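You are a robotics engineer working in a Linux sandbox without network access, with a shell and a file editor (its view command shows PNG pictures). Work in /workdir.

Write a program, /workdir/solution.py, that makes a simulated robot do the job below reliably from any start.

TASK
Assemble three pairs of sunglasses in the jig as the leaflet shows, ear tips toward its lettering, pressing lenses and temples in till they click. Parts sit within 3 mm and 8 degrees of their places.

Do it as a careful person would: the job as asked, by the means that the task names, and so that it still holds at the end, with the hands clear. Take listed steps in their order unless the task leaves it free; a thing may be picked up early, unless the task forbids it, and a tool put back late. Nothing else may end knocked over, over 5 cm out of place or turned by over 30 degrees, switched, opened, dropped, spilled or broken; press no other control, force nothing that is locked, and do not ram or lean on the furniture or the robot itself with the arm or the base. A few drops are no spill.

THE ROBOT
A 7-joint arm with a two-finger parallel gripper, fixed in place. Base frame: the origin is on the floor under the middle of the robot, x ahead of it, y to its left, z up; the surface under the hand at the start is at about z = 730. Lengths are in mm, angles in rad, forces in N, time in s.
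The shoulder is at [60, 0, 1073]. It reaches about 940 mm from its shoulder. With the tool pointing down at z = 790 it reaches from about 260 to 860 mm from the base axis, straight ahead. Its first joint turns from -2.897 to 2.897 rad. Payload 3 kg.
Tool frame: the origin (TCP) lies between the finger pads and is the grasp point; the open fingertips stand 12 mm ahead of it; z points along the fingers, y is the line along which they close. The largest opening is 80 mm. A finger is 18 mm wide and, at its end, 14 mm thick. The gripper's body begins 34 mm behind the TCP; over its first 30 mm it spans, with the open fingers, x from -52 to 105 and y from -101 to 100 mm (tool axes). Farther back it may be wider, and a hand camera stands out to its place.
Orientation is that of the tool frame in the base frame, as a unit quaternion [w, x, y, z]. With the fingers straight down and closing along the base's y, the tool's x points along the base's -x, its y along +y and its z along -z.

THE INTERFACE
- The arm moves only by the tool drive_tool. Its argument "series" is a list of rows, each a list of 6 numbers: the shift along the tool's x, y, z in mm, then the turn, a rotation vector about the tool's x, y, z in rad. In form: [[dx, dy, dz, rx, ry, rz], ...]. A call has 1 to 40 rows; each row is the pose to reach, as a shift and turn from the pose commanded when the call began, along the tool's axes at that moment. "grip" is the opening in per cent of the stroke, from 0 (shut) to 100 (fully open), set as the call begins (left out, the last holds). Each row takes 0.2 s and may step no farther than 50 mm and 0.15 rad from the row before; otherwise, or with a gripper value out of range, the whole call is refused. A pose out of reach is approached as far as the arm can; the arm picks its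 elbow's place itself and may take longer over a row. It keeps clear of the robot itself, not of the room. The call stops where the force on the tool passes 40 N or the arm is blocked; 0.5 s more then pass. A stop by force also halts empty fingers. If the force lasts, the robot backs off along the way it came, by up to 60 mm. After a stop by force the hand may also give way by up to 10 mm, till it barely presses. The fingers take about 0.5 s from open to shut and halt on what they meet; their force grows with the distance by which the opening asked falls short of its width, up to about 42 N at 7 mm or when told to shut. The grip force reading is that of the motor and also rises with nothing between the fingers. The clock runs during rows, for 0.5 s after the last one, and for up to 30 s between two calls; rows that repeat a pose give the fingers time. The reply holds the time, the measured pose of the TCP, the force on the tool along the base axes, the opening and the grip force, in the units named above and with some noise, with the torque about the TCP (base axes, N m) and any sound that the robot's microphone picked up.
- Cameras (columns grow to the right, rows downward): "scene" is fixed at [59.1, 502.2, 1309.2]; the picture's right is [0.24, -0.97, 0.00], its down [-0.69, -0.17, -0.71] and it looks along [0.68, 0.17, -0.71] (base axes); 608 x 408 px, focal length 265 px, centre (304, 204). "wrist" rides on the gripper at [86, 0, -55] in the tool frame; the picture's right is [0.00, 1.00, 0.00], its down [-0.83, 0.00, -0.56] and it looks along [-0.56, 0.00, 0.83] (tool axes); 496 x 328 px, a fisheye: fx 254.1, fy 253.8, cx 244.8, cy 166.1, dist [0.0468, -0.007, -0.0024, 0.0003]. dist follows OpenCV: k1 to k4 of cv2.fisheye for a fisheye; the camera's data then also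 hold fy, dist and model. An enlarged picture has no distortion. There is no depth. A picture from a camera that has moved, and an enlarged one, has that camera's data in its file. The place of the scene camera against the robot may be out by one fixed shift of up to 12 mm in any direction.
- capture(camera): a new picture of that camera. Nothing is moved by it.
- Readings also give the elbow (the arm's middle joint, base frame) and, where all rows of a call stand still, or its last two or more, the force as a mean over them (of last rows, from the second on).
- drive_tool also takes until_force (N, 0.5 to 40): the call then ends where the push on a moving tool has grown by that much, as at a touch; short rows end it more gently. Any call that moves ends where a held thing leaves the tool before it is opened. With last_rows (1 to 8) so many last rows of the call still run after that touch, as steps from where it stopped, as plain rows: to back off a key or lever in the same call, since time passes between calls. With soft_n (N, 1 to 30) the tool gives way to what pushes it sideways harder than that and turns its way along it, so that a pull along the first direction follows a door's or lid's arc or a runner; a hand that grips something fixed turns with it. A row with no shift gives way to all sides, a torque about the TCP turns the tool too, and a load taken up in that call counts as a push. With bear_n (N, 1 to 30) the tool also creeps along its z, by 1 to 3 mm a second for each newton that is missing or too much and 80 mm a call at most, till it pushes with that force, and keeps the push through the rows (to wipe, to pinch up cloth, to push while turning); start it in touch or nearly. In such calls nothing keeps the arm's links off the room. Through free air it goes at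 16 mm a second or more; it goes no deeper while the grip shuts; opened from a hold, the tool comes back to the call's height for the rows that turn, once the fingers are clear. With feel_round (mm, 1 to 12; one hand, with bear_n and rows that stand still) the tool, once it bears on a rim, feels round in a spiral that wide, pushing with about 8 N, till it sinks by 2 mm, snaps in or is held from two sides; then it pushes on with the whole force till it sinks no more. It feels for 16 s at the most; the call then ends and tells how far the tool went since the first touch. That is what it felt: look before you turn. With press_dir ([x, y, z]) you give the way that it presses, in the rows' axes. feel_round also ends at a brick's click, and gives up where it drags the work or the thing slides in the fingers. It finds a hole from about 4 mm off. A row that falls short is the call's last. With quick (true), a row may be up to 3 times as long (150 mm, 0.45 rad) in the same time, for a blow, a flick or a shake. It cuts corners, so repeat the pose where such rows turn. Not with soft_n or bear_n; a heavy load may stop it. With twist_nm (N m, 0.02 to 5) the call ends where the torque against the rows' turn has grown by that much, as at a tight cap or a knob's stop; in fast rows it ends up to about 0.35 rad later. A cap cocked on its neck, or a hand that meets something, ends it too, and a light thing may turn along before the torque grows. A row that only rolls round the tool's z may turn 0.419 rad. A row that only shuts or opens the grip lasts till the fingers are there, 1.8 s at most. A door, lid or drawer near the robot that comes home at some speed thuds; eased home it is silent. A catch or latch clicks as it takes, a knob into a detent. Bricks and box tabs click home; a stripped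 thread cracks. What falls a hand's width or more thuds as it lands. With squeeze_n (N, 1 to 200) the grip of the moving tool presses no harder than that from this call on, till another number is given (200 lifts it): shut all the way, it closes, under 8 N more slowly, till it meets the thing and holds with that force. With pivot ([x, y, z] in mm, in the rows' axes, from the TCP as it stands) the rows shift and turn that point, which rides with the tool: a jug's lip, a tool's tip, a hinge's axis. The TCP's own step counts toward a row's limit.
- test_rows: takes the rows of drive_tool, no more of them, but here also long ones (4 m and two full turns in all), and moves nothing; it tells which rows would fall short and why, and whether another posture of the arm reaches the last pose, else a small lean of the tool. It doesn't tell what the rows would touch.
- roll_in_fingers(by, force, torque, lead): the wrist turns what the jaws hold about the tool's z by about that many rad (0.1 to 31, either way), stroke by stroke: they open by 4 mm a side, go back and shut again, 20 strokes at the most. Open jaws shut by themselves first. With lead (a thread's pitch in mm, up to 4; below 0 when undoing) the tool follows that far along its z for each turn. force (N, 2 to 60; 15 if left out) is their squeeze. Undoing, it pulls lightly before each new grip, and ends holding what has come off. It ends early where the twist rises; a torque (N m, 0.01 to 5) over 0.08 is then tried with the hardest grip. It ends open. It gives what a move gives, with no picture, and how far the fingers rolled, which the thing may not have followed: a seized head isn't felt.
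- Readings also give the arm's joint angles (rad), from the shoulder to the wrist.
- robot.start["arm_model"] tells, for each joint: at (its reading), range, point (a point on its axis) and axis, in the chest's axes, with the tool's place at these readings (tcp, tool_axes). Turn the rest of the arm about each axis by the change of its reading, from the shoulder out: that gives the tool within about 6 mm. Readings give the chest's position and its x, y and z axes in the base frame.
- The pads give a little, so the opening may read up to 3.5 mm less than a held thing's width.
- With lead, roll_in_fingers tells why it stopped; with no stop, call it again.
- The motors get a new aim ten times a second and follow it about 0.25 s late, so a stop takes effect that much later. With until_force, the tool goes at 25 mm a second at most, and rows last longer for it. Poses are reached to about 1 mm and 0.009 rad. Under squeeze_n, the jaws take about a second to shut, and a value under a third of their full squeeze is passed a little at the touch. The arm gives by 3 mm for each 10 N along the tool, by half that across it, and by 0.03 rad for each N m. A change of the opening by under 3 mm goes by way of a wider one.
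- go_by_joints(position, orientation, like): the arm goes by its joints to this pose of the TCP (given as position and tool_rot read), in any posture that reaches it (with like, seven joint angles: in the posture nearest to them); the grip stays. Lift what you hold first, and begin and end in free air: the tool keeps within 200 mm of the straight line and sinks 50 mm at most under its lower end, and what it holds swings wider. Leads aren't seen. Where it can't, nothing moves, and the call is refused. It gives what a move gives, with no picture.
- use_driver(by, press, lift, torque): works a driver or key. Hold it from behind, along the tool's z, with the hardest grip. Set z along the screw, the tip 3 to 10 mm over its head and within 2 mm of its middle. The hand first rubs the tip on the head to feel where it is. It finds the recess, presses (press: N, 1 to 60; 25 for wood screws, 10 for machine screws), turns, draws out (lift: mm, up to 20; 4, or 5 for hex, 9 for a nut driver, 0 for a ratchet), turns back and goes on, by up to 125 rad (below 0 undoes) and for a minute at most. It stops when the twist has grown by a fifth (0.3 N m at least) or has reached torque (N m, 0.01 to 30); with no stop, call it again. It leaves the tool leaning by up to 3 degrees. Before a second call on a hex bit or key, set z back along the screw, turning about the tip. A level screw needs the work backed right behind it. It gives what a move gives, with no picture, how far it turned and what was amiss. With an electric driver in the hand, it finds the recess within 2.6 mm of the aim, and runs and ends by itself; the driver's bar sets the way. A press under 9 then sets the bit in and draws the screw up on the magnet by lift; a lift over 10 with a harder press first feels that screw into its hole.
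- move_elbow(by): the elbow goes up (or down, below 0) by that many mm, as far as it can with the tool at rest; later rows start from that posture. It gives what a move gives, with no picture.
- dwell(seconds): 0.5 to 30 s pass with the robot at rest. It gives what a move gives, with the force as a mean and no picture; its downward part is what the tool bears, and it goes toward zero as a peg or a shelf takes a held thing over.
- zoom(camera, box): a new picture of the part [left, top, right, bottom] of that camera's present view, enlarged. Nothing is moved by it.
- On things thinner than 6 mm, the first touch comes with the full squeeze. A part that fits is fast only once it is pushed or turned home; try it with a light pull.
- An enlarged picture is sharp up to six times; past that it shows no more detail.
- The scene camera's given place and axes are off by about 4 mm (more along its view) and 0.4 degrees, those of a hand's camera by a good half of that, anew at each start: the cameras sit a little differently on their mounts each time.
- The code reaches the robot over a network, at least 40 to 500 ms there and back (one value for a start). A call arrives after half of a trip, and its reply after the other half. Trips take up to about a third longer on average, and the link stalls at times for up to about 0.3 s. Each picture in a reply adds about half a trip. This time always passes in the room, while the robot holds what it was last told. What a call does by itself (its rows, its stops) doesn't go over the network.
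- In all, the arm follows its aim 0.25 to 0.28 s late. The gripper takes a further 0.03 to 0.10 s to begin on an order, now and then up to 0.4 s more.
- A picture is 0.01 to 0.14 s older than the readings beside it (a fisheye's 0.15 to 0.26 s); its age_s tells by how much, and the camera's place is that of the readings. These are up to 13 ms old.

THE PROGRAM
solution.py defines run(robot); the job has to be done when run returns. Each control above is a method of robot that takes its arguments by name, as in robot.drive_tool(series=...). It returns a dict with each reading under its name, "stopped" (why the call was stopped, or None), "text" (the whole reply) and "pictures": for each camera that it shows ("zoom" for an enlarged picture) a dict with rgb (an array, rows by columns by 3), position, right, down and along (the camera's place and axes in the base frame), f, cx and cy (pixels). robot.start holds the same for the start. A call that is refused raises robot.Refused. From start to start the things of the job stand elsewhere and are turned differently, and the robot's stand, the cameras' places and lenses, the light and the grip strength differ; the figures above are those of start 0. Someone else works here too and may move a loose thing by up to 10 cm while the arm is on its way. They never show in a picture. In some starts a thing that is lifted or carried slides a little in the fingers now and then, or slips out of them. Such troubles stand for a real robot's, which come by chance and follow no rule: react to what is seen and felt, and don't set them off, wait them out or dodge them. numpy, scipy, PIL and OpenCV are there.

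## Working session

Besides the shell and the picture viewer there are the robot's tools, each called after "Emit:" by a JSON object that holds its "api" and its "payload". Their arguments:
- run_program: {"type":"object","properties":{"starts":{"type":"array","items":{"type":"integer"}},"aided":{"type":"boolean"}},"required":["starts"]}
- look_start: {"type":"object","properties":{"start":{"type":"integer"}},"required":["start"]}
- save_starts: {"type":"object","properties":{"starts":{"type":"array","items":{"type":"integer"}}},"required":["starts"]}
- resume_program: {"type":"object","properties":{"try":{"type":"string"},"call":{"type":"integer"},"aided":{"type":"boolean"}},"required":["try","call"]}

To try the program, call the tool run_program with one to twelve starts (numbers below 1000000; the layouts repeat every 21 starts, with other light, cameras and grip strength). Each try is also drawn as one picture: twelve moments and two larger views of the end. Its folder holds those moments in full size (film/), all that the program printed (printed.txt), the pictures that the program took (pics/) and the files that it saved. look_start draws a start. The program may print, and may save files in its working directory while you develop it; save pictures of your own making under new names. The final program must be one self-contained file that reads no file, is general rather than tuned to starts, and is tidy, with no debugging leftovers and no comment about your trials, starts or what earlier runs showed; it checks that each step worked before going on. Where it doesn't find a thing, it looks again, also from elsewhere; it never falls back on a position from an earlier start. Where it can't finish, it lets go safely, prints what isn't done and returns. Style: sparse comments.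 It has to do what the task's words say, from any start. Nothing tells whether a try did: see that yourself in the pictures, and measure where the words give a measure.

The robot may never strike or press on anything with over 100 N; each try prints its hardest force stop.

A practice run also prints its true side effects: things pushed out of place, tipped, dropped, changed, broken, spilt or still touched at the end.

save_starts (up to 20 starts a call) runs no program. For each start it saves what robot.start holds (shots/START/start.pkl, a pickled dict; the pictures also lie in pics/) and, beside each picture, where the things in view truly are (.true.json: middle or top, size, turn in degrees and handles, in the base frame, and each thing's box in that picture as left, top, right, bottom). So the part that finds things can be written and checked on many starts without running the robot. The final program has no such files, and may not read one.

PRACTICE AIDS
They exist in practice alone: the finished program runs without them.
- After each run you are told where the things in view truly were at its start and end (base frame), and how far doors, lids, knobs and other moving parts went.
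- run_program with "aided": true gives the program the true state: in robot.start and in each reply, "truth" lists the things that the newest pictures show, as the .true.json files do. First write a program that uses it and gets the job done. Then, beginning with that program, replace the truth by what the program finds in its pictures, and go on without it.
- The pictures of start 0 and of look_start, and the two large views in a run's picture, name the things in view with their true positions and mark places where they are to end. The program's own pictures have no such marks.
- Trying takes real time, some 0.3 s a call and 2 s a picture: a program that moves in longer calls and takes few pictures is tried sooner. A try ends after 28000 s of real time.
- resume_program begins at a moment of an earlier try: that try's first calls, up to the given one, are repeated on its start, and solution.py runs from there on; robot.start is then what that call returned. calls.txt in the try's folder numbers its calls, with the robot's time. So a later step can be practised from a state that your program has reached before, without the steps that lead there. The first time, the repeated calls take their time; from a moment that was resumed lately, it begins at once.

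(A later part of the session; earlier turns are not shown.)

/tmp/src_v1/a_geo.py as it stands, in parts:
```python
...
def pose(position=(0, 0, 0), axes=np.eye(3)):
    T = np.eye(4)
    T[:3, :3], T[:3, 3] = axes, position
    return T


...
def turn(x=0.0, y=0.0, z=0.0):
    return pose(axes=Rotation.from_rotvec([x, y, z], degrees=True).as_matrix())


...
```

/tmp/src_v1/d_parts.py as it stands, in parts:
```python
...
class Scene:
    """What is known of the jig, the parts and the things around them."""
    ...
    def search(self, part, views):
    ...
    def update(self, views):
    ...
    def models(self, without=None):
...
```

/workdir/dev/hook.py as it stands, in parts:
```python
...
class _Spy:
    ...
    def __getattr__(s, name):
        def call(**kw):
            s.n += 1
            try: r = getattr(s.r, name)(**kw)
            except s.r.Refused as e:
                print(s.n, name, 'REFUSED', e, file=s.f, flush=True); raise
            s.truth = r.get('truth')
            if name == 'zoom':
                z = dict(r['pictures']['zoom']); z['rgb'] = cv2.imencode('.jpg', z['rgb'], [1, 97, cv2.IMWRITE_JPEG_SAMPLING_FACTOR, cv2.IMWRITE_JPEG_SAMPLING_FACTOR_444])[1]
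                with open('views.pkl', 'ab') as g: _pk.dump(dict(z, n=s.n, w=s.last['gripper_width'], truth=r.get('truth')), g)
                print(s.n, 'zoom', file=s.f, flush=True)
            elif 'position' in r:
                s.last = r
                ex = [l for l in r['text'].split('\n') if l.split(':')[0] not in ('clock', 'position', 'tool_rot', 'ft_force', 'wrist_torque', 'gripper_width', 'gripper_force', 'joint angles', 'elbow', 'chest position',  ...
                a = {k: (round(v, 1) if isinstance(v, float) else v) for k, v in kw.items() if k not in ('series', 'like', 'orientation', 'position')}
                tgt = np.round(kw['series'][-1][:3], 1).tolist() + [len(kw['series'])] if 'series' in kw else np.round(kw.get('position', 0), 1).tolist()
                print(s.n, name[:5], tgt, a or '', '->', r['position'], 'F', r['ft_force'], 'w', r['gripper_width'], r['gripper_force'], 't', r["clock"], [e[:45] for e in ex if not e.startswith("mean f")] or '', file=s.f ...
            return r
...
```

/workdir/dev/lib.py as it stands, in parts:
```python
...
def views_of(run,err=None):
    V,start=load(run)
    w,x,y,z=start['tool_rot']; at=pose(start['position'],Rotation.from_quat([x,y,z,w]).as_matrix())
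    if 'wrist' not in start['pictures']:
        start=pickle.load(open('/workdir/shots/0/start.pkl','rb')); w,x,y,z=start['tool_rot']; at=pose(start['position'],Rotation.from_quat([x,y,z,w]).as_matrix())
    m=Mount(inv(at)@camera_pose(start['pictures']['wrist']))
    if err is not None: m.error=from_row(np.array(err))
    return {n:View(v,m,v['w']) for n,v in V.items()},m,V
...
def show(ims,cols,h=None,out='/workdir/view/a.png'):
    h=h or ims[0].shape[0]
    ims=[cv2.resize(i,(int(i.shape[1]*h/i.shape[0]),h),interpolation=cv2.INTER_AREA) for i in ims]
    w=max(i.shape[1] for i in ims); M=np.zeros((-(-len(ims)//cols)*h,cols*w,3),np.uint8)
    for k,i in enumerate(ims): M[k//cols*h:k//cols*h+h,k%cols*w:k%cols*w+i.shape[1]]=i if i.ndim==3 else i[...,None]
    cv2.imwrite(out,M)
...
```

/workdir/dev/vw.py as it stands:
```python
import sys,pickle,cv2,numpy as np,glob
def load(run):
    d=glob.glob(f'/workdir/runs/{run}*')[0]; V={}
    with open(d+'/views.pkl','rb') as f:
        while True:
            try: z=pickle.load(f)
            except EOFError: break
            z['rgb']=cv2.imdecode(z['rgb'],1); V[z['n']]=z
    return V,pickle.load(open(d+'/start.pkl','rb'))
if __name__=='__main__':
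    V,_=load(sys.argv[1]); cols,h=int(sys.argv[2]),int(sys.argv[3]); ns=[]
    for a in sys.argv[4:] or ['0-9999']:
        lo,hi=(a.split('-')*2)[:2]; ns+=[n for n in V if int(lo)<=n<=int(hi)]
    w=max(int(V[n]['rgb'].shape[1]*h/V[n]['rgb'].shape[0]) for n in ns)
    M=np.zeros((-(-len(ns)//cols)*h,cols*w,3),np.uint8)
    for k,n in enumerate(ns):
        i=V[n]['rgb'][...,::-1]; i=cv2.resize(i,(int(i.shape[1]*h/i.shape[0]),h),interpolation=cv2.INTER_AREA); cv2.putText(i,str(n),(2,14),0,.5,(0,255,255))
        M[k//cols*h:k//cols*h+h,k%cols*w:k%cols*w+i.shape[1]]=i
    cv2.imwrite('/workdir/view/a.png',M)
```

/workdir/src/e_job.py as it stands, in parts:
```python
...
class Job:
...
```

```bash
cd /workdir
sed -i "s#d=glob.glob(f'/workdir/runs/{run}\*')\[0\]#d=f'/workdir/runs/{run}'#" dev/vw.py
cat > dev/replay.py <<'E'
exec(open('/workdir/dev/lib.py').read())
import re,os
def log(*a): print('  ',*a)
def first_scene(run,quiet=True):
    global log
    txt=open(f'/workdir/runs/{run}/trace.txt').read()
    m=re.search(r'# mount (\[.*?\]) jig \((\[.*?\]), (\[.*?\])',txt); err,p,e=[eval(g) for g in m.groups()]
    V,mt,raw=views_of(run,err)
    j=Job.__new__(Job); j.scene=sc=Scene(); sc.jig=pose(p)@turn(z=e[0]); j.part=None
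    l=log
    if quiet: log=lambda *a:None
    sc.update(list(V.values())[:21]); log=l
    return j,V,raw
def topview(sc,out=None):
    im=np.full((600*1,1100,3),255,np.uint8)
    for pts,col in ((sc.models(),None),(sc.clutter,1)):
        for x,y,z,r in pts[np.argsort(pts[:,2])]:
            c=(170,170,170) if col is None else cv2.applyColorMap(np.uint8([[np.clip((z-730)*3,0,255)]]),cv2.COLORMAP_JET)[0,0].tolist()
            cv2.circle(im,(int(700-y),int(950-x)),1+(col is not None),c,-1)
    return im
E
cat > dev/t6.py <<'E'
exec(open('/workdir/dev/replay.py').read())
ims=[]
for r in sys.argv[1:]:
    j,V,raw=first_scene(r); ims.append(topview(j.scene))
show(ims,2,480)
E
time python dev/t6.py 014_start2 014_start3 014_start17 014_start11
```

```text
real	5m4.628s
user	4m54.808s
sys	0m9.865s
```

View /workdir/view/a.png

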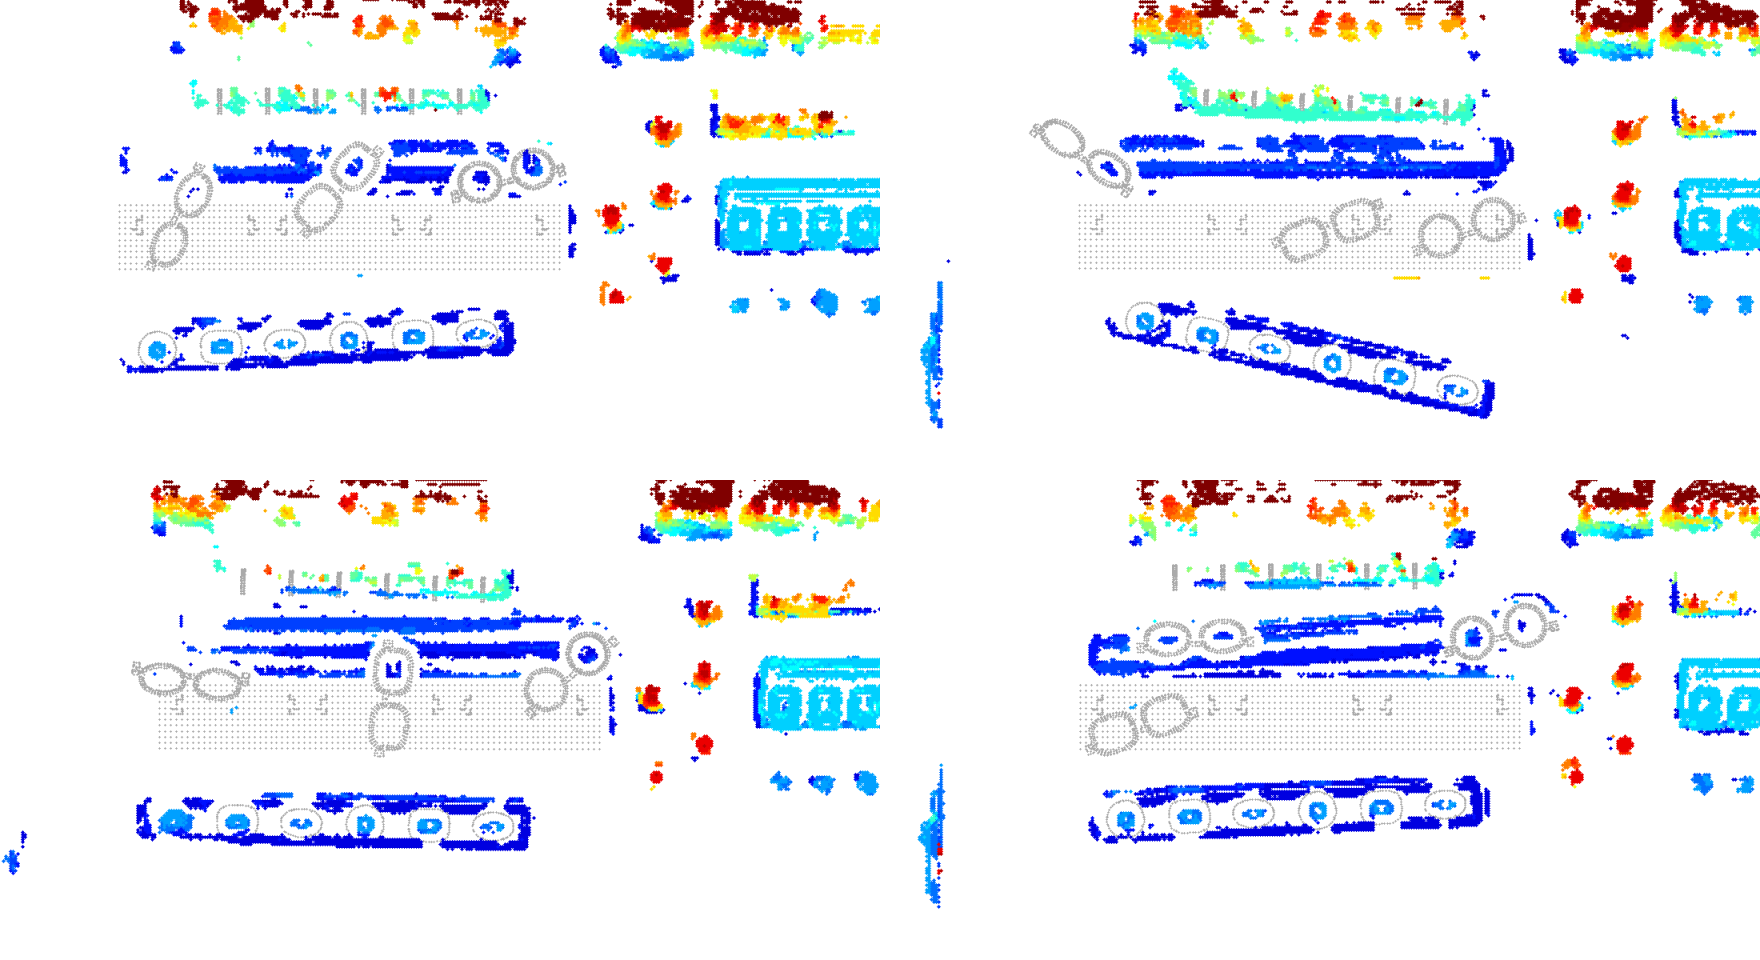

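```bash
cd /workdir; grep "^#" runs/014_start17/trace.txt | grep -v "confirm" | tr -d '[](),' | cut -c3-130 | head -90; grep -h "^# cpu" runs/014*/trace.txt
```

```text
mount 0.0529 3.4015 -2.453 -0.0009 0.0011 -0.0017 jig 653.85 225.29 741.99 -90.03 -0.0 -0.0
search black frame front 0.85 676.38 211.2 742.73 -4.59 -0.94 -0.47
search red frame front 0.87 710.36 -8.78 743.22 130.63 -1.04 -2.87
search blue frame front 0.82 696.49 462.51 740.4 -95.74 -2.84 -26.21
search green lens 0.95 522.99 403.45 751.97 88.87 0.17 0.84
search green lens 0.94 518.36 163.52 752.2 88.99 0.17 -0.39
search grey lens 0.84 519.88 243.51 752.24 90.05 0.28 -0.82
search grey lens 0.5 False
search grey lens 0.5 False
search grey lens 0.76 731.26 -34.13 743.23 89.86 -4.45 9.35
search orange lens 0.95 521.28 323.33 752.3 88.18 0.86 -1.15
search orange lens 0.94 516.87 83.51 751.91 88.87 0.07 -1.66
search black temple 0.93 830.94 275.8 734.47 -92.24 -0.13 1.11
search black temple 0.86 824.56 95.66 734.55 -91.03 -0.33 1.19
search red temple 0.95 826.55 155.64 734.84 -91.58 -0.21 1.3
search red temple 0.92 834.57 395.57 734.8 -91.45 -0.26 1.07
search blue temple 0.97 832.91 335.9 734.89 -92.04 -0.01 1.21
search blue temple 0.95 828.93 215.97 734.74 -91.89 -0.1 1.21
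plan red frame front 1.6  0.13 0.0 0.0 12.9 90.0 0.0 -180.0  3. -2. 41. 413.74 -14.6 729.99 134.97 -0.0 0.0 False
before pick 0.86 0.46 0.34 -0.05 0.01 0.05 0.24
in hand 0.94 0 0.27 -0.9 -0.47 -0.0 -0.11 -1.15
plan blue frame front 1.78 0.   68.7 4.79 17.06 -90.0 20.0 180.0 -2.  6. -6. 413.96 465.4 729.99 -90.03 -0.0 -0.0 False
before pick 0.87 0.1 -0.41 -0.01 -0.06 -0.09 -0.0
in hand 0.83 0 1.66 4.64 0.42 -0.28 -0.75 8.92
TROUBLE blue frame front stopped in row 8: the held thing left the tool; the commanded pose is now the measured one
search blue frame front 0.91 634.66 459.22 741.38 -97.52 0.02 -0.88
search grey lens 0.66 524.95 482.97 752.36 90.16 -0.06 0.62
search grey lens 0.71 387.66 10.12 729.4 90.22 -14.8 -6.3
plan blue frame front 0.67 0.75 0.0 0.0 12.9 -90.0 0.0 180.0  0.  1. -8. 659.97 45.28 741.99 -90.03 -0.0 -0.0 True
before pick 0.9 0.0 -0.03 0.02 -0.01 -0.04 0.17
in hand 0.92 0 -0.31 0.63 -0.08 0.16 -0.08 0.65
in hand 0.9 0 0.33 -0.26 -0.06 -0.08 -0.01 -0.28
pins 0.35 -0.01 0.0 0.0 0.0 -0.0 0.0
down -0.17 0.27 -0.23 -0.2 -0.06 -0.11
laid 0.96 -0.36 0.4 -0.48 -0.22 -0.04 -0.71
frame 0.92 -0.37 0.07 -0.0 -0.06 0.0 -0.0
plan black frame front 0.13 0.   0.0 0.0 12.9 -90.0 0.0 180.0 -0. -1. 85. 660.13 405.28 741.99 -90.03 -0.0 -0.0 True
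before pick 0.87 0.07 0.27 -0.04 0.03 -0.01 -0.29
in hand 0.9 0 0.34 0.6 -0.57 -0.18 -0.01 0.63
in hand 0.82 0 -0.3 -0.13 0.17 0.1 -0.06 0.07
pins 0.4 -0.09 0.0 0.0 0.0 -0.0 0.0
down 0.6 0.05 -0.88 0.13 -0.17 0.06
laid 0.93 0.54 -0.19 -0.11 0.09 -0.06 -0.47
frame 0.9 0.55 -0.27 -0.0 0.04 -0.0 -0.0
plan red frame front 0.37 0.39 0.0 0.0 12.9 90.0 0.0 -180.0 -0.  1. 45. 660.05 225.28 741.99 -90.03 -0.0 -0.0 True
before pick 0.95 0.35 0.13 -0.04 0.06 0.1 0.05
in hand 0.45 -20 False
TROUBLE red frame front it can't be made out in the fingers
search red frame front 0.95 412.86 -15.13 730.07 130.06 0.15 1.56
plan red frame front 0.26 0.19 0.0 0.0 12.9 90.0 0.0 -180.0 -1.  1. 40. 660.05 225.28 741.99 -90.03 -0.0 -0.0 True
before pick 0.93 0.16 0.13 -0.04 -0.04 -0.12 -0.25
in hand 0.94 0 -0.44 -0.61 -0.67 -0.02 -0.04 -1.07
in hand 0.86 0 -0.32 0.39 0.15 0.06 -0.27 -0.23
pins 0.46 -0.01 0.0 0.0 -0.0 -0.0 0.0
down -0.48 0.06 -0.69 -0.02 -0.48 0.03
laid 0.77 -0.47 0.37 -0.52 -0.04 -0.29 0.74
frame 0.73 -0.45 0.57 -0.0 -0.04 -0.0 0.0
plan green lens 0.04 0.   0.0 0.0 13.2 180.0 0.0 180.0  0.  1. 89. 659.87 370.32 743.99 90.02 0.0 0.0 True
before pick 1.0 0.26 -0.19 0.01 -0.25 0.04 -0.41
in hand 1.0 0 -0.02 -1.1 0.52 0.1 0.11 -1.68
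in hand 1.0 0 -0.09 0.38 -0.21 0.03 0.08 0.01
frame 0.61 0.26 0.24 -0.0 0.03 -0.0 0.0
down -0.24 -0.28 2.58 0.18 0.14 -0.13
laid 0.91 0.84 -0.74 0.32 -0.05 -1.98 1.17
pressed -0.55 0.33 -0.41 -0.0 0.08 -0.24 1
plan green lens 0.08 0.   0.0 0.0 13.2 180.0 0.0 180.0 -0. -0. 89. 660.08 439.05 743.99 90.05 0.0 0.0 True
before pick 1.0 0.14 0.12 -0.02 -0.09 0.17 0.03
in hand 1.0 0 0.21 -0.68 0.04 -0.13 -0.29 -0.72
in hand 0.98 0 -0.34 -0.01 0.19 0.04 0.15 0.01
frame 0.78 -0.5 0.66 -0.0 -0.05 -0.0 -0.0
down -0.07 -0.4 2.2 -0.1 -0.14 0.04
laid 0.95 0.48 -0.35 0.22 -0.85 -1.47 1.02
pressed 0.46 0.16 -0.41 0.08 0.16 0.0 1
plan grey lens 0.04 0.   0.0 0.0 13.2 180.0 0.0 180.0 -0. -1. 90. 660.66 260.24 743.99 89.94 0.0 0.0 True
before pick 0.94 -0.06 0.1 -0.0 0.1 -0.18 0.52
in hand 0.95 0 0.71 -0.82 0.21 0.86 -0.41 -0.06
in hand 0.95 0 -0.23 0.31 0.29 0.86 -0.02 -0.03
frame 0.9 0.45 0.16 -0.0 -0.02 -0.0 -0.0
down 0.11 -0.1 2.02 0.05 -0.06 -0.09
laid 0.96 -0.53 0.19 1.21 0.48 -1.36 -0.56
pressed -0.2 0.33 -0.61 0.08 0.16 0.0 1
TROUBLE grey lens no way to grasp it
search grey lens 0.66 524.98 483.02 752.26 90.03 -0.07 0.41
plan grey lens 0.08 0.   0.0 0.0 13.2 180.0 0.0 180.0  0.  0. 90. 660.73 190.79 743.99 89.92 0.0 0.0 True
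before pick 0.58 0.37 0.5 -0.02 0.74 0.38 -0.13
in hand 0.79 0 0.62 -0.72 -0.19 0.72 -0.57 -0.88
TROUBLE grey lens stopped in row 10: the held thing left the tool; the commanded pose is now the measured one
search grey lens 0.5 False
search grey lens 0.5 False
search grey lens 0.63 658.91 191.41 742.78 90.73 1.01 12.33
# cpu 133.077852753 wall 1383.869807958603
# cpu 82.73579355 wall 990.2709219455719
# cpu 86.227308459 wall 1124.7856924533844
# cpu 180.396757828 wall 1159.3359191417694
# cpu 81.90711644999999 wall 1056.7062153816223
# cpu 171.617055121 wall 1727.3571946620941
# cpu 173.325848854 wall 1719.9274003505707
# cpu 74.72458403 wall 992.8687176704407
# cpu 118.13296739200001 wall 1203.5858726501465
# cpu 82.806674797 wall 986.4123482704163
```

```bash
cd /workdir; for s in 8 14 16; do echo == $s; grep -n -B4 -A3 -E "force on the|passed 40|40 N|stopped.*force" runs/014_start$s/trace.txt | cut -c1-210 | head -30; done; grep -ho "\['stopped[^]]*" runs/014*/trace.txt | sed 's/row [0-9]*/row/' | sort | uniq -c | sort -rn | head
```

```text
== 8
195-# in hand 0.83 0 ([0.7, -1.24, 0.12], [0.26, -0.33, -1.11])
196-162 drive [-0.6, 0.2, -12.0, 1]  -> [693.1, 428.2, 796.3] F [-1.0, 0.3, -0.7] w 7.3 23.9 t 236.0 
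197-163 drive [288.2, -37.3, -15.3, 10]  -> [402.8, 448.0, 797.4] F [0.1, -1.0, -0.3] w 7.3 24.0 t 238.7 
198-164 drive [-0.6, 0.2, 28.8, 1]  -> [404.1, 448.5, 768.8] F [-1.0, 0.2, 0.3] w 7.3 23.7 t 239.6 
199:165 drive [-0.6, 0.2, 28.0, 15] {'until_force': 3, 'soft_n': 30} -> [404.4, 448.6, 747.4] F [0.3, 0.0, 0.3] w 7.3 24.6 t 243.0 ['stopped in row 14: the force on the tool chan']
200-166 drive [0.0, -0.0, 0.0, 1] {'grip': 20.4, 'squeeze_n': 200} -> [404.4, 448.7, 747.3] F [-0.5, 1.1, 0.7] w 16.3 0.0 t 244.1 
201-167 drive [0.0, -0.0, -45.0, 4] {'soft_n': 30} -> [405.3, 449.0, 792.1] F [0.1, 0.3, -0.6] w 16.3 0.0 t 245.8 
202-168 dwell 0 {'seconds': 0.5} -> [405.4, 449.1, 792.1] F [-0.2, 0.0, -0.2] w 16.3 0.0 t 247.0 
--
226-187 go_by [660.0, 455.6, 761.8]  -> [660.7, 455.8, 761.5] F [0.1, -1.1, -0.7] w 22.1 24.4 t 274.4 
227-188 dwell 0 {'seconds': 0.5} -> [660.5, 455.9, 761.5] F [0.2, 0.6, -0.9] w 22.1 24.3 t 275.6 
228-189 go_by [659.8, 455.4, 762.1]  -> [659.6, 455.1, 762.2] F [-0.2, 0.5, -0.4] w 22.1 24.6 t 276.5 
229-190 dwell 0 {'seconds': 0.5} -> [659.8, 455.1, 762.3] F [-0.1, -0.7, -0.4] w 22.1 24.4 t 277.7 
230:191 drive [0.2, -0.2, 9.4, 8] {'until_force': 4, 'soft_n': 30} -> [660.2, 455.5, 756.5] F [-0.2, 0.1, -0.3] w 22.1 24.5 t 279.9 ['stopped in row 8: the force on the tool chang']
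231-# down ([0.0, 0.19, 1.74], [-0.23, 0.28, 0.02])
232-192 drive [0.0, 0.0, -0.0, 1] {'grip': 38.9, 'squeeze_n': 200} -> [660.3, 455.5, 756.5] F [0.3, -0.7, -0.3] w 31.1 0.0 t 281.3 
233-193 drive [0.0, 0.0, -45.0, 4] {'soft_n': 30} -> [660.4, 454.9, 801.0] F [0.5, 0.3, 0.6] w 31.1 0.0 t 282.8 
--
261-# in hand 0.88 0 ([-0.48, -0.67, 0.37], [0.04, -0.16, -0.1])
262-# pins 0.67 ([0.18, 0.0, 0.0], [-0.0, -0.0, 0.0])
263-216 go_by [660.4, 275.0, 762.1]  -> [660.3, 275.3, 762.3] F [0.1, 0.2, -0.1] w 28.7 23.6 t 324.7 
264-217 dwell 0 {'seconds': 0.5} -> [660.3, 275.2, 762.3] F [-0.3, 0.2, -0.3] w 28.7 23.2 t 325.9 
265:218 drive [0.2, 0.2, 9.0, 8] {'until_force': 4, 'soft_n': 30} -> [659.7, 274.9, 755.0] F [-0.4, 0.9, 0.6] w 28.7 23.0 t 328.4 ['stopped in row 8: the force on the tool chang']
266-# down ([0.18, -0.78, -0.12], [-0.17, -0.15, -0.26])
267-219 drive [0.0, 0.0, 0.0, 1] {'grip': 47.1, 'squeeze_n': 200} -> [659.7, 274.9, 755.1] F [0.0, 0.6, 0.2] w 37.7 0.0 t 329.8 
268-220 drive [0.0, 0.0, -45.0, 4] {'soft_n': 30} -> [660.9, 274.0, 799.4] F [-0.3, -0.1, 0.8] w 37.7 0.2 t 331.3 
--
296-241 go_by [659.6, 95.6, 761.9]  -> [659.5, 95.9, 762.4] F [0.4, -0.5, 0.0] w 26.8 22.7 t 359.7 
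297-242 dwell 0 {'seconds': 0.5} -> [659.5, 96.0, 762.5] F [-0.4, 0.1, 0.4] w 26.8 23.2 t 360.9 
298-243 drive [-0.1, 0.0, 9.0, 8] {'until_force': 4, 'soft_n': 30} -> [659.5, 96.0, 754.4] F [-0.6, -0.8, 2.5] w 26.8 23.2 t 363.2 
== 14
123-102 go_by [659.3, -54.6, 762.3]  -> [659.3, -54.5, 761.9] F [0.3, 0.0, 0.5] w 27.0 26.2 t 131.9 
124-103 dwell 0 {'seconds': 0.5} -> [659.4, -54.4, 762.2] F [-0.3, 0.1, -0.7] w 27.0 26.0 t 133.0 
125-104 drive [0.0, -0.0, 9.0, 8] {'until_force': 4, 'soft_n': 30} -> [659.7, -54.4, 754.4] F [0.4, -0.6, 0.9] w 27.0 25.9 t 135.1 
126-# down ([-0.19, 0.44, -0.89], [0.17, -0.15, 0.18])
127:105 drive [0.0, 0.0, -0.0, 1] {'grip': 45.0, 'squeeze_n': 200} -> [659.5, -53.5, 754.4] F [-0.2, 0.3, -0.3] w 35.8 0.0 t 136.0 ['stops so far: 1, the hardest at 40 N', 'stopped in row 1: the force on the to
128:106 drive [0.0, -0.0, -45.0, 4] {'soft_n': 30} -> [659.6, -53.7, 799.6] F [-0.4, -0.2, -0.2] w 37.9 0.0 t 137.4 ['stops so far: 1, the hardest at 40 N']
129:107 dwell 0 {'seconds': 0.5} -> [659.8, -53.7, 799.6] F [0.5, -0.7, 0.5] w 37.9 0.0 t 138.4 ['stops so far: 1, the hardest at 40 N']
130-108 zoom
131-# laid 0.96 ([-0.32, 0.12, -0.51], [0.17, 0.03, -0.62])
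132-# frame 0.93 ([-0.38, -0.23, -0.0], [0.05, -0.0, -0.0])
133-# plan black frame front [0.15 0.  ] ([0.0, 0.0, 12.9], [90.0, 0.0, -180.0]) [-0. -1. 81.] ([659.44, 305.09, 741.99], [-89.99, 0.0, -0.0]) True
134:109 drive [0.0, -0.0, 0.0, 1] {'grip': 50.0, 'squeeze_n': 200} -> [659.8, -53.7, 799.6] F [-0.5, -0.5, 0.6] w 39.5 0.0 t 140.5 ['stops so far: 1, the hardest at 40 N']
135:110 drive [-0.0, -0.0, -1.3, 1]  -> [659.9, -53.6, 800.8] F [0.3, 0.8, -0.1] w 39.5 0.1 t 141.3 ['stops so far: 1, the hardest at 40 N']
136:111 drive [-11.9, 161.6, 0.1, 12]  -> [670.2, 107.8, 800.8] F [0.4, -0.5, -0.1] w 39.5 0.0 t 144.2 ['stops so far: 1, the hardest at 40 N']
137:112 dwell 0 {'seconds': 0.5} -> [670.4, 107.7, 801.0] F [-0.1, -1.3, -0.9] w 39.5 0.0 t 145.3 ['stops so far: 1, the hardest at 40 N']
138-113 zoom
139-# before pick 0.91 ([0.13, -0.2, -0.02], [0.07, 0.07, 0.16])
140:114 go_by [670.7, 108.4, 769.7]  -> [670.9, 108.5, 770.3] F [0.1, -0.1, -0.4] w 39.5 0.1 t 146.3 ['stops so far: 1, the hardest at 40 N']
141:115 drive [0.0, 0.0, 14.0, 9] {'until_force': 4, 'soft_n': 30} -> [670.9, 107.8, 755.5] F [0.5, -0.3, 0.8] w 39.5 0.0 t 148.7 ['stops so far: 1, the hardest at 40 N']
142:116 drive [-0.0, 0.0, 0.0, 1] {'grip': 0.0, 'squeeze_n': 25} -> [671.0, 107.8, 755.6] F [0.0, -0.1, 0.2] w 22.6 26.5 t 149.6 ['stops so far: 1, the hardest at 40 N']
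143:117 drive [0.1, -0.4, -25.0, 4] {'soft_n': 30} -> [670.7, 108.0, 781.1] F [-0.2, 0.1, -0.8] w 22.6 25.6 t 151.0 ['stops so far: 1, the hardest at 40 N']
144:118 dwell 0 {'seconds': 0.5} -> [670.9, 108.1, 781.1] F [0.2, 0.1, -0.7] w 22.6 26.2 t 152.0 ['stops so far: 1, the hardest at 40 N']
145-119 zoom
146-# in hand 0.96 0 ([-0.18, 0.4, -0.45], [-0.25, -0.02, -0.44])
147:120 drive [-192.9, 41.5, -1.4, 15]  -> [659.9, 305.6, 780.1] F [0.0, 0.4, 0.1] w 22.6 26.2 t 155.8 ['stops so far: 1, the hardest at 40 N']
148:121 drive [-0.0, -0.0, 3.4, 1]  -> [659.6, 305.3, 777.8] F [0.4, 0.0, 0.2] w 22.6 26.4 t 156.5 ['stops so far: 1, the hardest at 40 N']
149:122 go_by [659.3, 305.3, 766.3]  -> [659.5, 305.2, 766.3] F [0.8, -0.1, -0.5] w 22.6 26.4 t 157.3 ['stops so far: 1, the hardest at 40 N']
150:123 dwell 0 {'seconds': 0.5} -> [659.5, 305.2, 766.4] F [-1.2, 0.2, 0.4] w 22.6 26.1 t 158.3 ['stops so far: 1, the hardest at 40 N']
151-124 zoom
152-# in hand 0.88 0 ([0.1, -0.26, -0.05], [-0.13, 0.02, -0.01])
== 16
114-# in hand 0.86 0 ([-0.08, 0.72, -0.14], [0.13, -0.47, 0.25])
115-96 drive [-1.4, -0.5, -72.0, 3]  -> [667.9, 38.3, 858.5] F [0.2, -0.5, -0.6] w 7.5 24.2 t 156.8 
116-97 drive [122.0, 214.4, -3.8, 9]  -> [422.0, 52.7, 856.9] F [-1.1, 0.0, -0.2] w 7.5 24.5 t 159.4 
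117-98 drive [-0.3, -1.0, 88.9, 3]  -> [422.3, 55.0, 768.3] F [0.3, -0.2, 0.5] w 7.5 24.4 t 160.8 
118:99 drive [-0.1, -0.3, 28.0, 15] {'until_force': 3, 'soft_n': 30} -> [422.2, 54.7, 748.2] F [0.4, -1.1, 0.2] w 7.5 24.3 t 164.0 ['stopped in row 13: the force on the tool chan']
119-100 drive [0.0, -0.0, 0.0, 1] {'grip': 20.6, 'squeeze_n': 200} -> [422.3, 54.7, 748.1] F [0.5, -0.7, 0.3] w 16.4 0.1 t 165.0 
120-101 drive [0.0, -0.0, -45.0, 4] {'soft_n': 30} -> [422.3, 54.0, 792.9] F [-0.6, 0.1, -0.9] w 16.4 0.1 t 166.6 
121-102 dwell 0 {'seconds': 0.5} -> [422.6, 54.3, 793.3] F [0.4, -0.8, 0.3] w 16.4 0.1 t 168.0 
--
135-114 zoom
136-# in hand 0.86 0 ([0.47, -0.34, 0.06], [0.11, -0.0, -0.34])
137-115 drive [267.0, -48.5, 52.3, 10]  -> [402.1, 398.0, 792.3] F [1.1, -0.2, -1.5] w 7.1 24.0 t 188.3 
138-116 drive [3.9, -0.1, 22.9, 1]  -> [401.7, 396.8, 769.2] F [0.9, -0.3, -0.3] w 7.1 23.9 t 189.3 
139:117 drive [4.6, -0.1, 27.6, 15] {'until_force': 3, 'soft_n': 30} -> [402.0, 396.3, 749.1] F [0.1, 0.0, -0.1] w 7.1 23.7 t 192.4 ['stopped in row 12: the force on the tool chan']
140-118 drive [0.0, -0.0, 0.0, 1] {'grip': 20.1, 'squeeze_n': 200} -> [402.0, 396.3, 749.1] F [0.1, -0.4, 0.3] w 16.5 0.1 t 193.6 
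141-119 drive [0.0, -0.0, -45.0, 4] {'soft_n': 30} -> [394.3, 396.2, 793.5] F [0.5, -0.2, 0.3] w 16.5 0.1 t 195.2 
142-120 dwell 0 {'seconds': 0.5} -> [394.5, 396.3, 793.4] F [-0.4, 0.3, -0.4] w 16.5 0.1 t 196.5 
--
157-# in hand 0.8 0 ([2.07, 0.74, -1.51], [1.28, -1.62, 2.92])
158-133 drive [-3.5, 0.0, -11.5, 1]  -> [767.4, 149.8, 796.0] F [0.4, 0.1, -0.7] w 11.7 24.9 t 216.1 
159-134 drive [335.5, 3.2, -101.1, 12]  -> [416.4, 154.9, 797.0] F [0.1, 0.1, 1.0] w 11.1 24.6 t 219.3 
160-135 drive [8.6, -0.9, 27.8, 1]  -> [418.0, 153.7, 766.6] F [-0.1, -0.3, -1.0] w 11.2 24.5 t 220.3 
161:136 drive [8.3, -0.9, 26.7, 15] {'until_force': 3, 'soft_n': 30} -> [418.6, 154.1, 746.6] F [-0.8, -0.6, 0.1] w 11.2 24.8 t 223.6 ['stopped in row 13: the force on the tool chan']
162-137 drive [-0.0, 0.0, 0.0, 1] {'grip': 25.2, 'squeeze_n': 200} -> [418.6, 154.2, 746.6] F [0.2, -0.1, -0.2] w 20.2 0.1 t 225.1 
163-138 drive [-0.0, 0.0, -45.0, 4] {'soft_n': 30} -> [405.4, 153.3, 789.0] F [0.3, -0.2, -0.9] w 20.2 0.1 t 226.7 
164-139 dwell 0 {'seconds': 0.5} -> [405.3, 153.6, 789.2] F [-0.2, -0.5, 1.0] w 20.2 0.0 t 228.0 
--
227-189 go_by [660.0, 405.0, 762.5]  -> [659.9, 405.2, 762.1] F [0.2, -0.9, 0.5] w 22.0 24.5 t 304.2 
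228-190 dwell 0 {'seconds': 0.5} -> [659.9, 405.1, 762.4] F [-0.8, 0.4, -0.2] w 22.0 24.6 t 305.5 
229-191 drive [-0.1, -0.0, 9.0, 8] {'until_force': 4, 'soft_n': 30} -> [660.2, 404.9, 754.6] F [0.4, -0.1, 1.1] w 22.0 24.3 t 307.9 
    128 ['stopped in row: the force on the tool chan'
     61 ['stopped in row: the force on the tool chang'
      3 ['stopped in row: the held thing left the too'
      1 ['stopped in row: the held thing left the to'
```

```bash
cd /workdir; sed -i 's/if not e.startswith("mean f")/if not e.startswith(("mean f","stops so"))/' dev/hook.py; for s in 8 16; do echo == $s; n=$(grep -n -m1 "stops so far" runs/014_start$s/trace.txt | cut -d: -f1); sed -n "$((n-4)),$((n+1))p" runs/014_start$s/trace.txt | cut -c1-200; grep -o "stops so far[^']*" runs/014_start$s/trace.txt | tail -1; done; echo; n=$(grep -n "plan blue temple" runs/014_start11/trace.txt | head -5); echo "$n" | cut -c1-200;  grep "^#" runs/014_start11/trace.txt | grep -v confirm | tr -d '[](),' | cut -c3-130 | grep -B28 -A6 "TROUBLE blue temple"
```

```text
== 8
241 go_by [659.6, 95.6, 761.9]  -> [659.5, 95.9, 762.4] F [0.4, -0.5, 0.0] w 26.8 22.7 t 359.7 
242 dwell 0 {'seconds': 0.5} -> [659.5, 96.0, 762.5] F [-0.4, 0.1, 0.4] w 26.8 23.2 t 360.9 
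243 drive [-0.1, 0.0, 9.0, 8] {'until_force': 4, 'soft_n': 30} -> [659.5, 96.0, 754.4] F [-0.6, -0.8, 2.5] w 26.8 23.2 t 363.2 
# down ([-0.44, -0.17, -0.54], [0.15, -0.02, -0.1])
244 drive [0.0, 0.0, -0.0, 1] {'grip': 44.7, 'squeeze_n': 200} -> [659.4, 95.5, 754.4] F [-1.2, -0.9, 3.8] w 38.7 0.1 t 364.2 ['stops so far: 1, the hardest at 40 N', 'stopped in row 1: the force on t
245 drive [0.0, 0.0, -45.0, 4] {'soft_n': 30} -> [659.9, 95.7, 800.0] F [-1.0, 0.1, 0.9] w 38.8 0.1 t 365.8 ['stops so far: 1, the hardest at 40 N']
stops so far: 1, the hardest at 40 N
== 16
189 go_by [660.0, 405.0, 762.5]  -> [659.9, 405.2, 762.1] F [0.2, -0.9, 0.5] w 22.0 24.5 t 304.2 
190 dwell 0 {'seconds': 0.5} -> [659.9, 405.1, 762.4] F [-0.8, 0.4, -0.2] w 22.0 24.6 t 305.5 
191 drive [-0.1, -0.0, 9.0, 8] {'until_force': 4, 'soft_n': 30} -> [660.2, 404.9, 754.6] F [0.4, -0.1, 1.1] w 22.0 24.3 t 307.9 
# down ([0.06, 0.22, -0.85], [0.08, 0.14, 0.02])
192 drive [0.0, 0.0, 0.0, 1] {'grip': 38.8, 'squeeze_n': 200} -> [659.9, 405.0, 754.4] F [0.1, 0.7, 0.0] w 31.3 0.0 t 309.0 ['stops so far: 1, the hardest at 40 N', 'stopped in row 1: the force on the
193 drive [0.0, 0.0, -45.0, 4] {'soft_n': 30} -> [659.4, 405.1, 799.7] F [0.2, 0.1, -0.2] w 31.3 0.1 t 310.6 ['stops so far: 1, the hardest at 40 N']
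stops so far: 1, the hardest at 40 N

472:# plan blue temple [0.26 0.  ] ([0.0, -9.0, 120.0], [-90.0, 15.0, -180.0]) [  0. -16.   0.] ([668.57, 63.11, 747.99], [-89.9, 0.0, -0.0]) True
821:# plan blue temple [0.24 0.  ] ([0.0, -9.0, 120.0], [-90.0, 15.0, -180.0]) [  0. -16.   0.] ([669.54, 63.21, 747.99], [-89.99, 0.0, -0.0]) True
plan blue temple 0.26 0.   0.0 -9.0 120.0 -90.0 15.0 -180.0   0. -16.   0. 668.57 63.11 747.99 -89.9 0.0 -0.0 True
before pick 0.97 -0.09 -0.02 -0.01 -0.01 0.03 0.07
in hand 1.0 0 -0.45 0.85 0.91 -0.19 0.17 1.08
in hand 0.94 0 0.74 -4.57 0.68 -1.31 -0.42 0.67
in hand 0.9 0 0.26 -2.31 -2.09 -0.8 -0.38 -3.15
frame 0.8 -0.32 0.69 0.0 -0.02 0.0 -0.0
down -0.25 -0.55 4.49 0.05 -0.09 -0.2
pressed -3.61 -0.17 -3.24 0.01 -0.34 -0.11 0
in hand 0.89 0 0.33 -1.04 -0.94 -1.11 -0.17 -2.17
frame 0.79 0.1 -0.08 -0.0 -0.02 0.0 -0.0
down -0.0 0.09 3.53 -0.21 0.04 0.06
pressed -3.15 0.32 -2.46 -0.0 -0.11 0.0 0
in hand 0.86 0 0.56 -2.48 -0.22 0.39 -0.16 -1.08
frame 0.8 0.12 -0.14 -0.0 -0.02 0.0 -0.0
down -0.66 0.85 3.53 0.13 0.26 -0.11
pressed -3.13 0.44 -2.21 -0.01 -0.25 0.0 0
in hand 0.87 0 0.13 -1.96 -1.07 0.04 -0.01 -0.53
frame 0.82 -0.17 0.08 -0.0 -0.01 0.0 -0.0
down 0.21 -0.72 2.53 0.21 -0.21 -0.04
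pressed -2.58 0.11 -1.23 -0.1 -0.25 -0.13 0
in hand 0.93 0 -0.27 -1.67 -1.48 0.3 0.01 -0.61
frame 0.82 -0.12 -0.02 -0.0 -0.02 0.0 -0.0
down 0.47 0.0 1.2 0.09 0.0 -0.19
pressed -1.63 0.05 -0.36 0.02 -0.0 -0.11 0
in hand 0.95 0 0.42 -2.48 -0.76 0.68 -0.03 -0.59
frame 0.81 0.27 0.32 0.0 -0.01 0.0 0.0
down -0.88 -0.07 0.52 0.08 -0.0 0.03
pressed -0.97 -0.03 0.25 0.13 0.11 -0.09 0
TROUBLE blue temple it did not go into its hinge
search blue temple 0.5 False
search blue temple 0.5 False
plan black temple 0.26 0.   0.0 -9.0 120.0 -90.0 15.0 -180.0   0. -17.   1. 669.8 423.46 747.99 -89.88 -0.0 -0.0 True
before pick 0.96 0.17 -0.01 -0.01 -0.01 -0.05 0.05
in hand 1.0 0 -0.17 0.49 0.15 0.23 0.09 0.54
in hand 1.0 0 0.65 -0.56 -0.03 -0.12 -0.04 -0.12
```

```bash
cd /workdir; sed -n 472,545p runs/014_start11/trace.txt | cut -c1-170 | sed "s/{'seconds': 0.5}//; s/\['stopped in row/[stop/; s/: the force on the tool.*//"
```

```text
# plan blue temple [0.26 0.  ] ([0.0, -9.0, 120.0], [-90.0, 15.0, -180.0]) [  0. -16.   0.] ([668.57, 63.11, 747.99], [-89.9, 0.0, -0.0]) True
376 drive [-0.0, 0.0, -0.0, 1] {'grip': 22.5, 'squeeze_n': 200} -> [646.3, 243.9, 910.3] F [0.5, -0.4, -0.2] w 18.6 0.1 t 507.9 
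377 drive [-3.2, -0.0, -11.6, 1]  -> [645.1, 243.8, 922.6] F [-0.1, -0.1, -1.5] w 18.6 0.0 t 508.8 
378 drive [-163.6, 26.8, 45.4, 4]  -> [816.1, 270.9, 920.6] F [-0.5, 0.2, 0.4] w 18.6 0.0 t 510.3 
379 drive [6.2, -0.0, 21.0, 1]  -> [817.1, 271.5, 898.9] F [0.5, -0.1, 0.9] w 18.6 0.1 t 511.2 
380 dwell 0  -> [816.9, 271.5, 898.6] F [0.4, 0.1, -0.2] w 18.6 0.0 t 512.3 
381 zoom
# before pick 0.97 ([-0.09, -0.02, -0.01], [-0.01, 0.03, 0.07])
382 go_by [818.1, 271.4, 889.2]  -> [818.5, 270.8, 889.7] F [0.6, 0.3, -0.2] w 18.6 0.0 t 513.5 
383 drive [-0.0, 0.0, 36.0, 10] {'until_force': 4, 'soft_n': 30} -> [828.4, 271.7, 855.0] F [-0.7, 0.4, 0.2] w 18.6 0.0 t 516.2 
384 drive [0.0, 0.0, 0.0, 1] {'grip': 0.0, 'squeeze_n': 200} -> [828.5, 271.7, 854.7] F [-0.8, 0.6, 0.8] w 3.3 38.9 t 517.5 
385 drive [-13.7, 0.0, -46.0, 7] {'soft_n': 3} -> [828.4, 271.2, 903.2] F [0.1, 0.7, 0.1] w 3.3 39.0 t 519.5 
386 drive [57.5, 0.3, -17.1, 3]  -> [768.4, 271.2, 901.5] F [-0.3, -0.3, -0.1] w 3.3 38.8 t 520.9 
387 dwell 0  -> [768.6, 271.5, 901.2] F [0.8, 1.1, 1.1] w 3.3 38.6 t 522.1 
388 zoom
389 zoom
# in hand 1.0 0 ([-0.45, 0.85, 0.91], [-0.19, 0.17, 1.08])
390 drive [103.8, -207.4, -31.0, 8]  -> [660.2, 63.9, 902.0] F [-0.4, 0.4, -0.1] w 3.2 38.9 t 525.0 
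391 drive [1.6, 0.0, 6.5, 1]  -> [660.2, 63.8, 895.6] F [1.0, -0.3, -0.4] w 3.2 38.2 t 525.8 
392 dwell 0  -> [660.2, 63.9, 895.8] F [-0.2, -0.4, -0.1] w 3.2 38.8 t 527.0 
393 zoom
394 zoom
# in hand 0.94 0 ([0.74, -4.57, 0.68], [-1.31, -0.42, 0.67])
395 go_by [667.2, 63.4, 880.5]  -> [667.1, 62.9, 880.8] F [0.2, 0.1, 0.1] w 3.2 38.6 t 528.5 
396 dwell 0  -> [667.2, 62.8, 880.2] F [0.5, -0.3, 0.3] w 3.2 38.8 t 529.7 
397 zoom
398 zoom
# in hand 0.9 0 ([0.26, -2.31, -2.09], [-0.8, -0.38, -3.15])
# frame 0.8 ([-0.32, 0.69, 0.0], [-0.02, 0.0, -0.0])
399 go_by [663.7, 63.1, 876.9]  -> [664.2, 63.6, 876.8] F [0.4, 0.7, -0.5] w 3.2 39.2 t 531.2 
400 dwell 0  -> [664.1, 63.6, 876.7] F [-0.7, 0.1, -1.1] w 3.2 38.5 t 532.4 
401 go_by [663.9, 62.9, 877.2]  -> [664.1, 63.6, 876.7] F [-1.0, 0.5, 0.4] w 3.2 39.1 t 533.3 
402 dwell 0  -> [664.1, 63.6, 876.7] F [0.5, 0.3, -0.3] w 3.2 39.1 t 534.4 
403 go_by [664.0, 62.8, 877.6]  -> [664.6, 62.6, 877.5] F [-0.9, 0.1, -0.5] w 3.2 39.0 t 535.3 
404 dwell 0  -> [664.5, 62.7, 877.5] F [-0.1, 0.0, 0.1] w 3.2 39.1 t 536.5 
405 go_by [663.8, 63.2, 877.9]  -> [664.2, 63.5, 877.4] F [-0.3, -0.3, -0.3] w 3.2 39.1 t 537.4 
406 dwell 0  -> [664.2, 63.4, 877.5] F [1.4, 0.5, 0.7] w 3.2 39.3 t 538.5 
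407 drive [2.8, -0.1, 9.6, 12] {'until_force': 4, 'soft_n': 30} -> [663.6, 63.5, 872.4] F [-0.6, -0.1, 0.6] w 3.2 38.8 t 541.2 [stop 11
# down ([-0.25, -0.55, 4.49], [0.05, -0.09, -0.2])
408 drive [2.2, -0.1, 7.9, 9] {'until_force': 8, 'soft_n': 30} -> [664.1, 63.5, 872.4] F [0.3, -0.6, 0.8] w 3.2 39.1 t 542.9 [stop 6
409 drive [3.3, -0.1, 10.0, 11] {'until_force': 15, 'soft_n': 30} -> [664.9, 63.7, 872.2] F [-0.9, -0.6, 2.1] w 3.2 38.6 t 545.5 [stop 10: the force on the too
410 drive [4.9, -0.3, 12.4, 14] {'until_force': 24, 'soft_n': 30} -> [666.2, 63.4, 872.0] F [0.6, -0.5, 24.1] w 3.2 38.9 t 549.0 
# pressed ([-3.61, -0.17, -3.24], [0.01, -0.34, -0.11]) 0
411 drive [-2.6, 0.1, -9.1, 4] {'soft_n': 30} -> [665.5, 63.2, 872.2] F [2.4, -0.4, 6.8] w 3.2 39.1 t 550.4 
412 go_by [663.7, 63.1, 881.9]  -> [663.9, 62.9, 881.0] F [-0.8, 0.0, -0.5] w 3.2 38.7 t 551.4 
413 dwell 0  -> [664.2, 62.9, 881.4] F [0.6, 0.4, -0.9] w 3.2 38.6 t 552.5 
414 zoom
415 zoom
# in hand 0.89 0 ([0.33, -1.04, -0.94], [-1.11, -0.17, -2.17])
# frame 0.79 ([0.1, -0.08, -0.0], [-0.02, 0.0, -0.0])
416 go_by [660.4, 62.8, 878.0]  -> [660.3, 62.8, 877.5] F [0.1, 0.7, 0.7] w 3.2 39.0 t 554.1 
417 dwell 0  -> [660.4, 62.9, 877.6] F [0.4, -0.1, 0.0] w 3.2 39.0 t 555.2 
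418 drive [3.1, -0.1, 9.5, 12] {'until_force': 4, 'soft_n': 30} -> [660.4, 62.8, 872.5] F [-0.1, -0.6, 0.5] w 3.2 38.5 t 557.6 [stop 9
# down ([-0.0, 0.09, 3.53], [-0.21, 0.04, 0.06])
419 drive [2.3, -0.1, 6.8, 8] {'until_force': 8, 'soft_n': 30} -> [660.9, 62.8, 872.6] F [0.4, -0.4, 0.1] w 3.2 39.2 t 559.4 [stop 6
420 drive [3.5, -0.1, 9.0, 10] {'until_force': 15, 'soft_n': 30} -> [661.2, 62.6, 872.3] F [0.1, -0.9, 0.8] w 3.2 38.9 t 562.0 [stop 10
421 drive [4.6, 0.1, 11.5, 13] {'until_force': 24, 'soft_n': 30} -> [662.6, 63.2, 872.3] F [-0.3, 0.6, 21.7] w 3.2 38.8 t 565.3 
# pressed ([-3.15, 0.32, -2.46], [-0.0, -0.11, 0.0]) 0
422 drive [-3.3, 0.1, -9.9, 4] {'soft_n': 30} -> [662.4, 63.0, 872.6] F [2.1, 0.1, 3.2] w 3.2 39.0 t 566.8 
423 go_by [660.4, 62.8, 883.0]  -> [660.7, 62.6, 882.6] F [-0.1, -0.4, -0.9] w 3.2 38.6 t 567.7 
424 dwell 0  -> [660.8, 62.6, 882.5] F [-0.3, -0.1, 0.4] w 3.2 38.5 t 568.9 
425 zoom
426 zoom
# in hand 0.86 0 ([0.56, -2.48, -0.22], [0.39, -0.16, -1.08])
# frame 0.8 ([0.12, -0.14, -0.0], [-0.02, 0.0, -0.0])
427 go_by [661.8, 63.0, 878.0]  -> [661.6, 62.8, 877.9] F [0.2, 0.5, -0.6] w 3.2 39.4 t 570.4 
428 dwell 0  -> [661.7, 62.7, 878.2] F [0.8, 0.2, -0.1] w 3.2 39.4 t 571.5 
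429 go_by [662.0, 62.9, 878.3]  -> [661.7, 62.7, 878.2] F [-0.6, -0.4, -0.2] w 3.2 38.8 t 572.4 
430 dwell 0  -> [661.7, 62.8, 878.2] F [-1.2, -0.4, 0.3] w 3.2 39.2 t 573.6 
431 go_by [662.1, 62.8, 878.7]  -> [661.7, 62.8, 878.2] F [0.3, -0.9, -0.3] w 3.2 38.3 t 574.5 
432 dwell 0  -> [661.7, 62.8, 878.2] F [0.5, 0.8, -0.3] w 3.2 38.7 t 575.6 
433 go_by [662.1, 62.7, 879.0]  -> [661.5, 62.9, 879.3] F [0.3, 0.4, 0.5] w 3.2 39.0 t 576.5 
434 dwell 0  -> [661.5, 62.9, 879.1] F [0.3, 0.6, 0.0] w 3.2 39.4 t 577.6 
435 go_by [662.2, 62.6, 879.4]  -> [661.5, 62.9, 879.2] F [0.2, 0.6, -0.3] w 3.2 39.1 t 578.5 
```

```bash
cd /workdir; python dev/vw.py 014_start11 4 400 388-389 393-394 397-398 414-415 425-426 450-470
```

```text
(no output)
```

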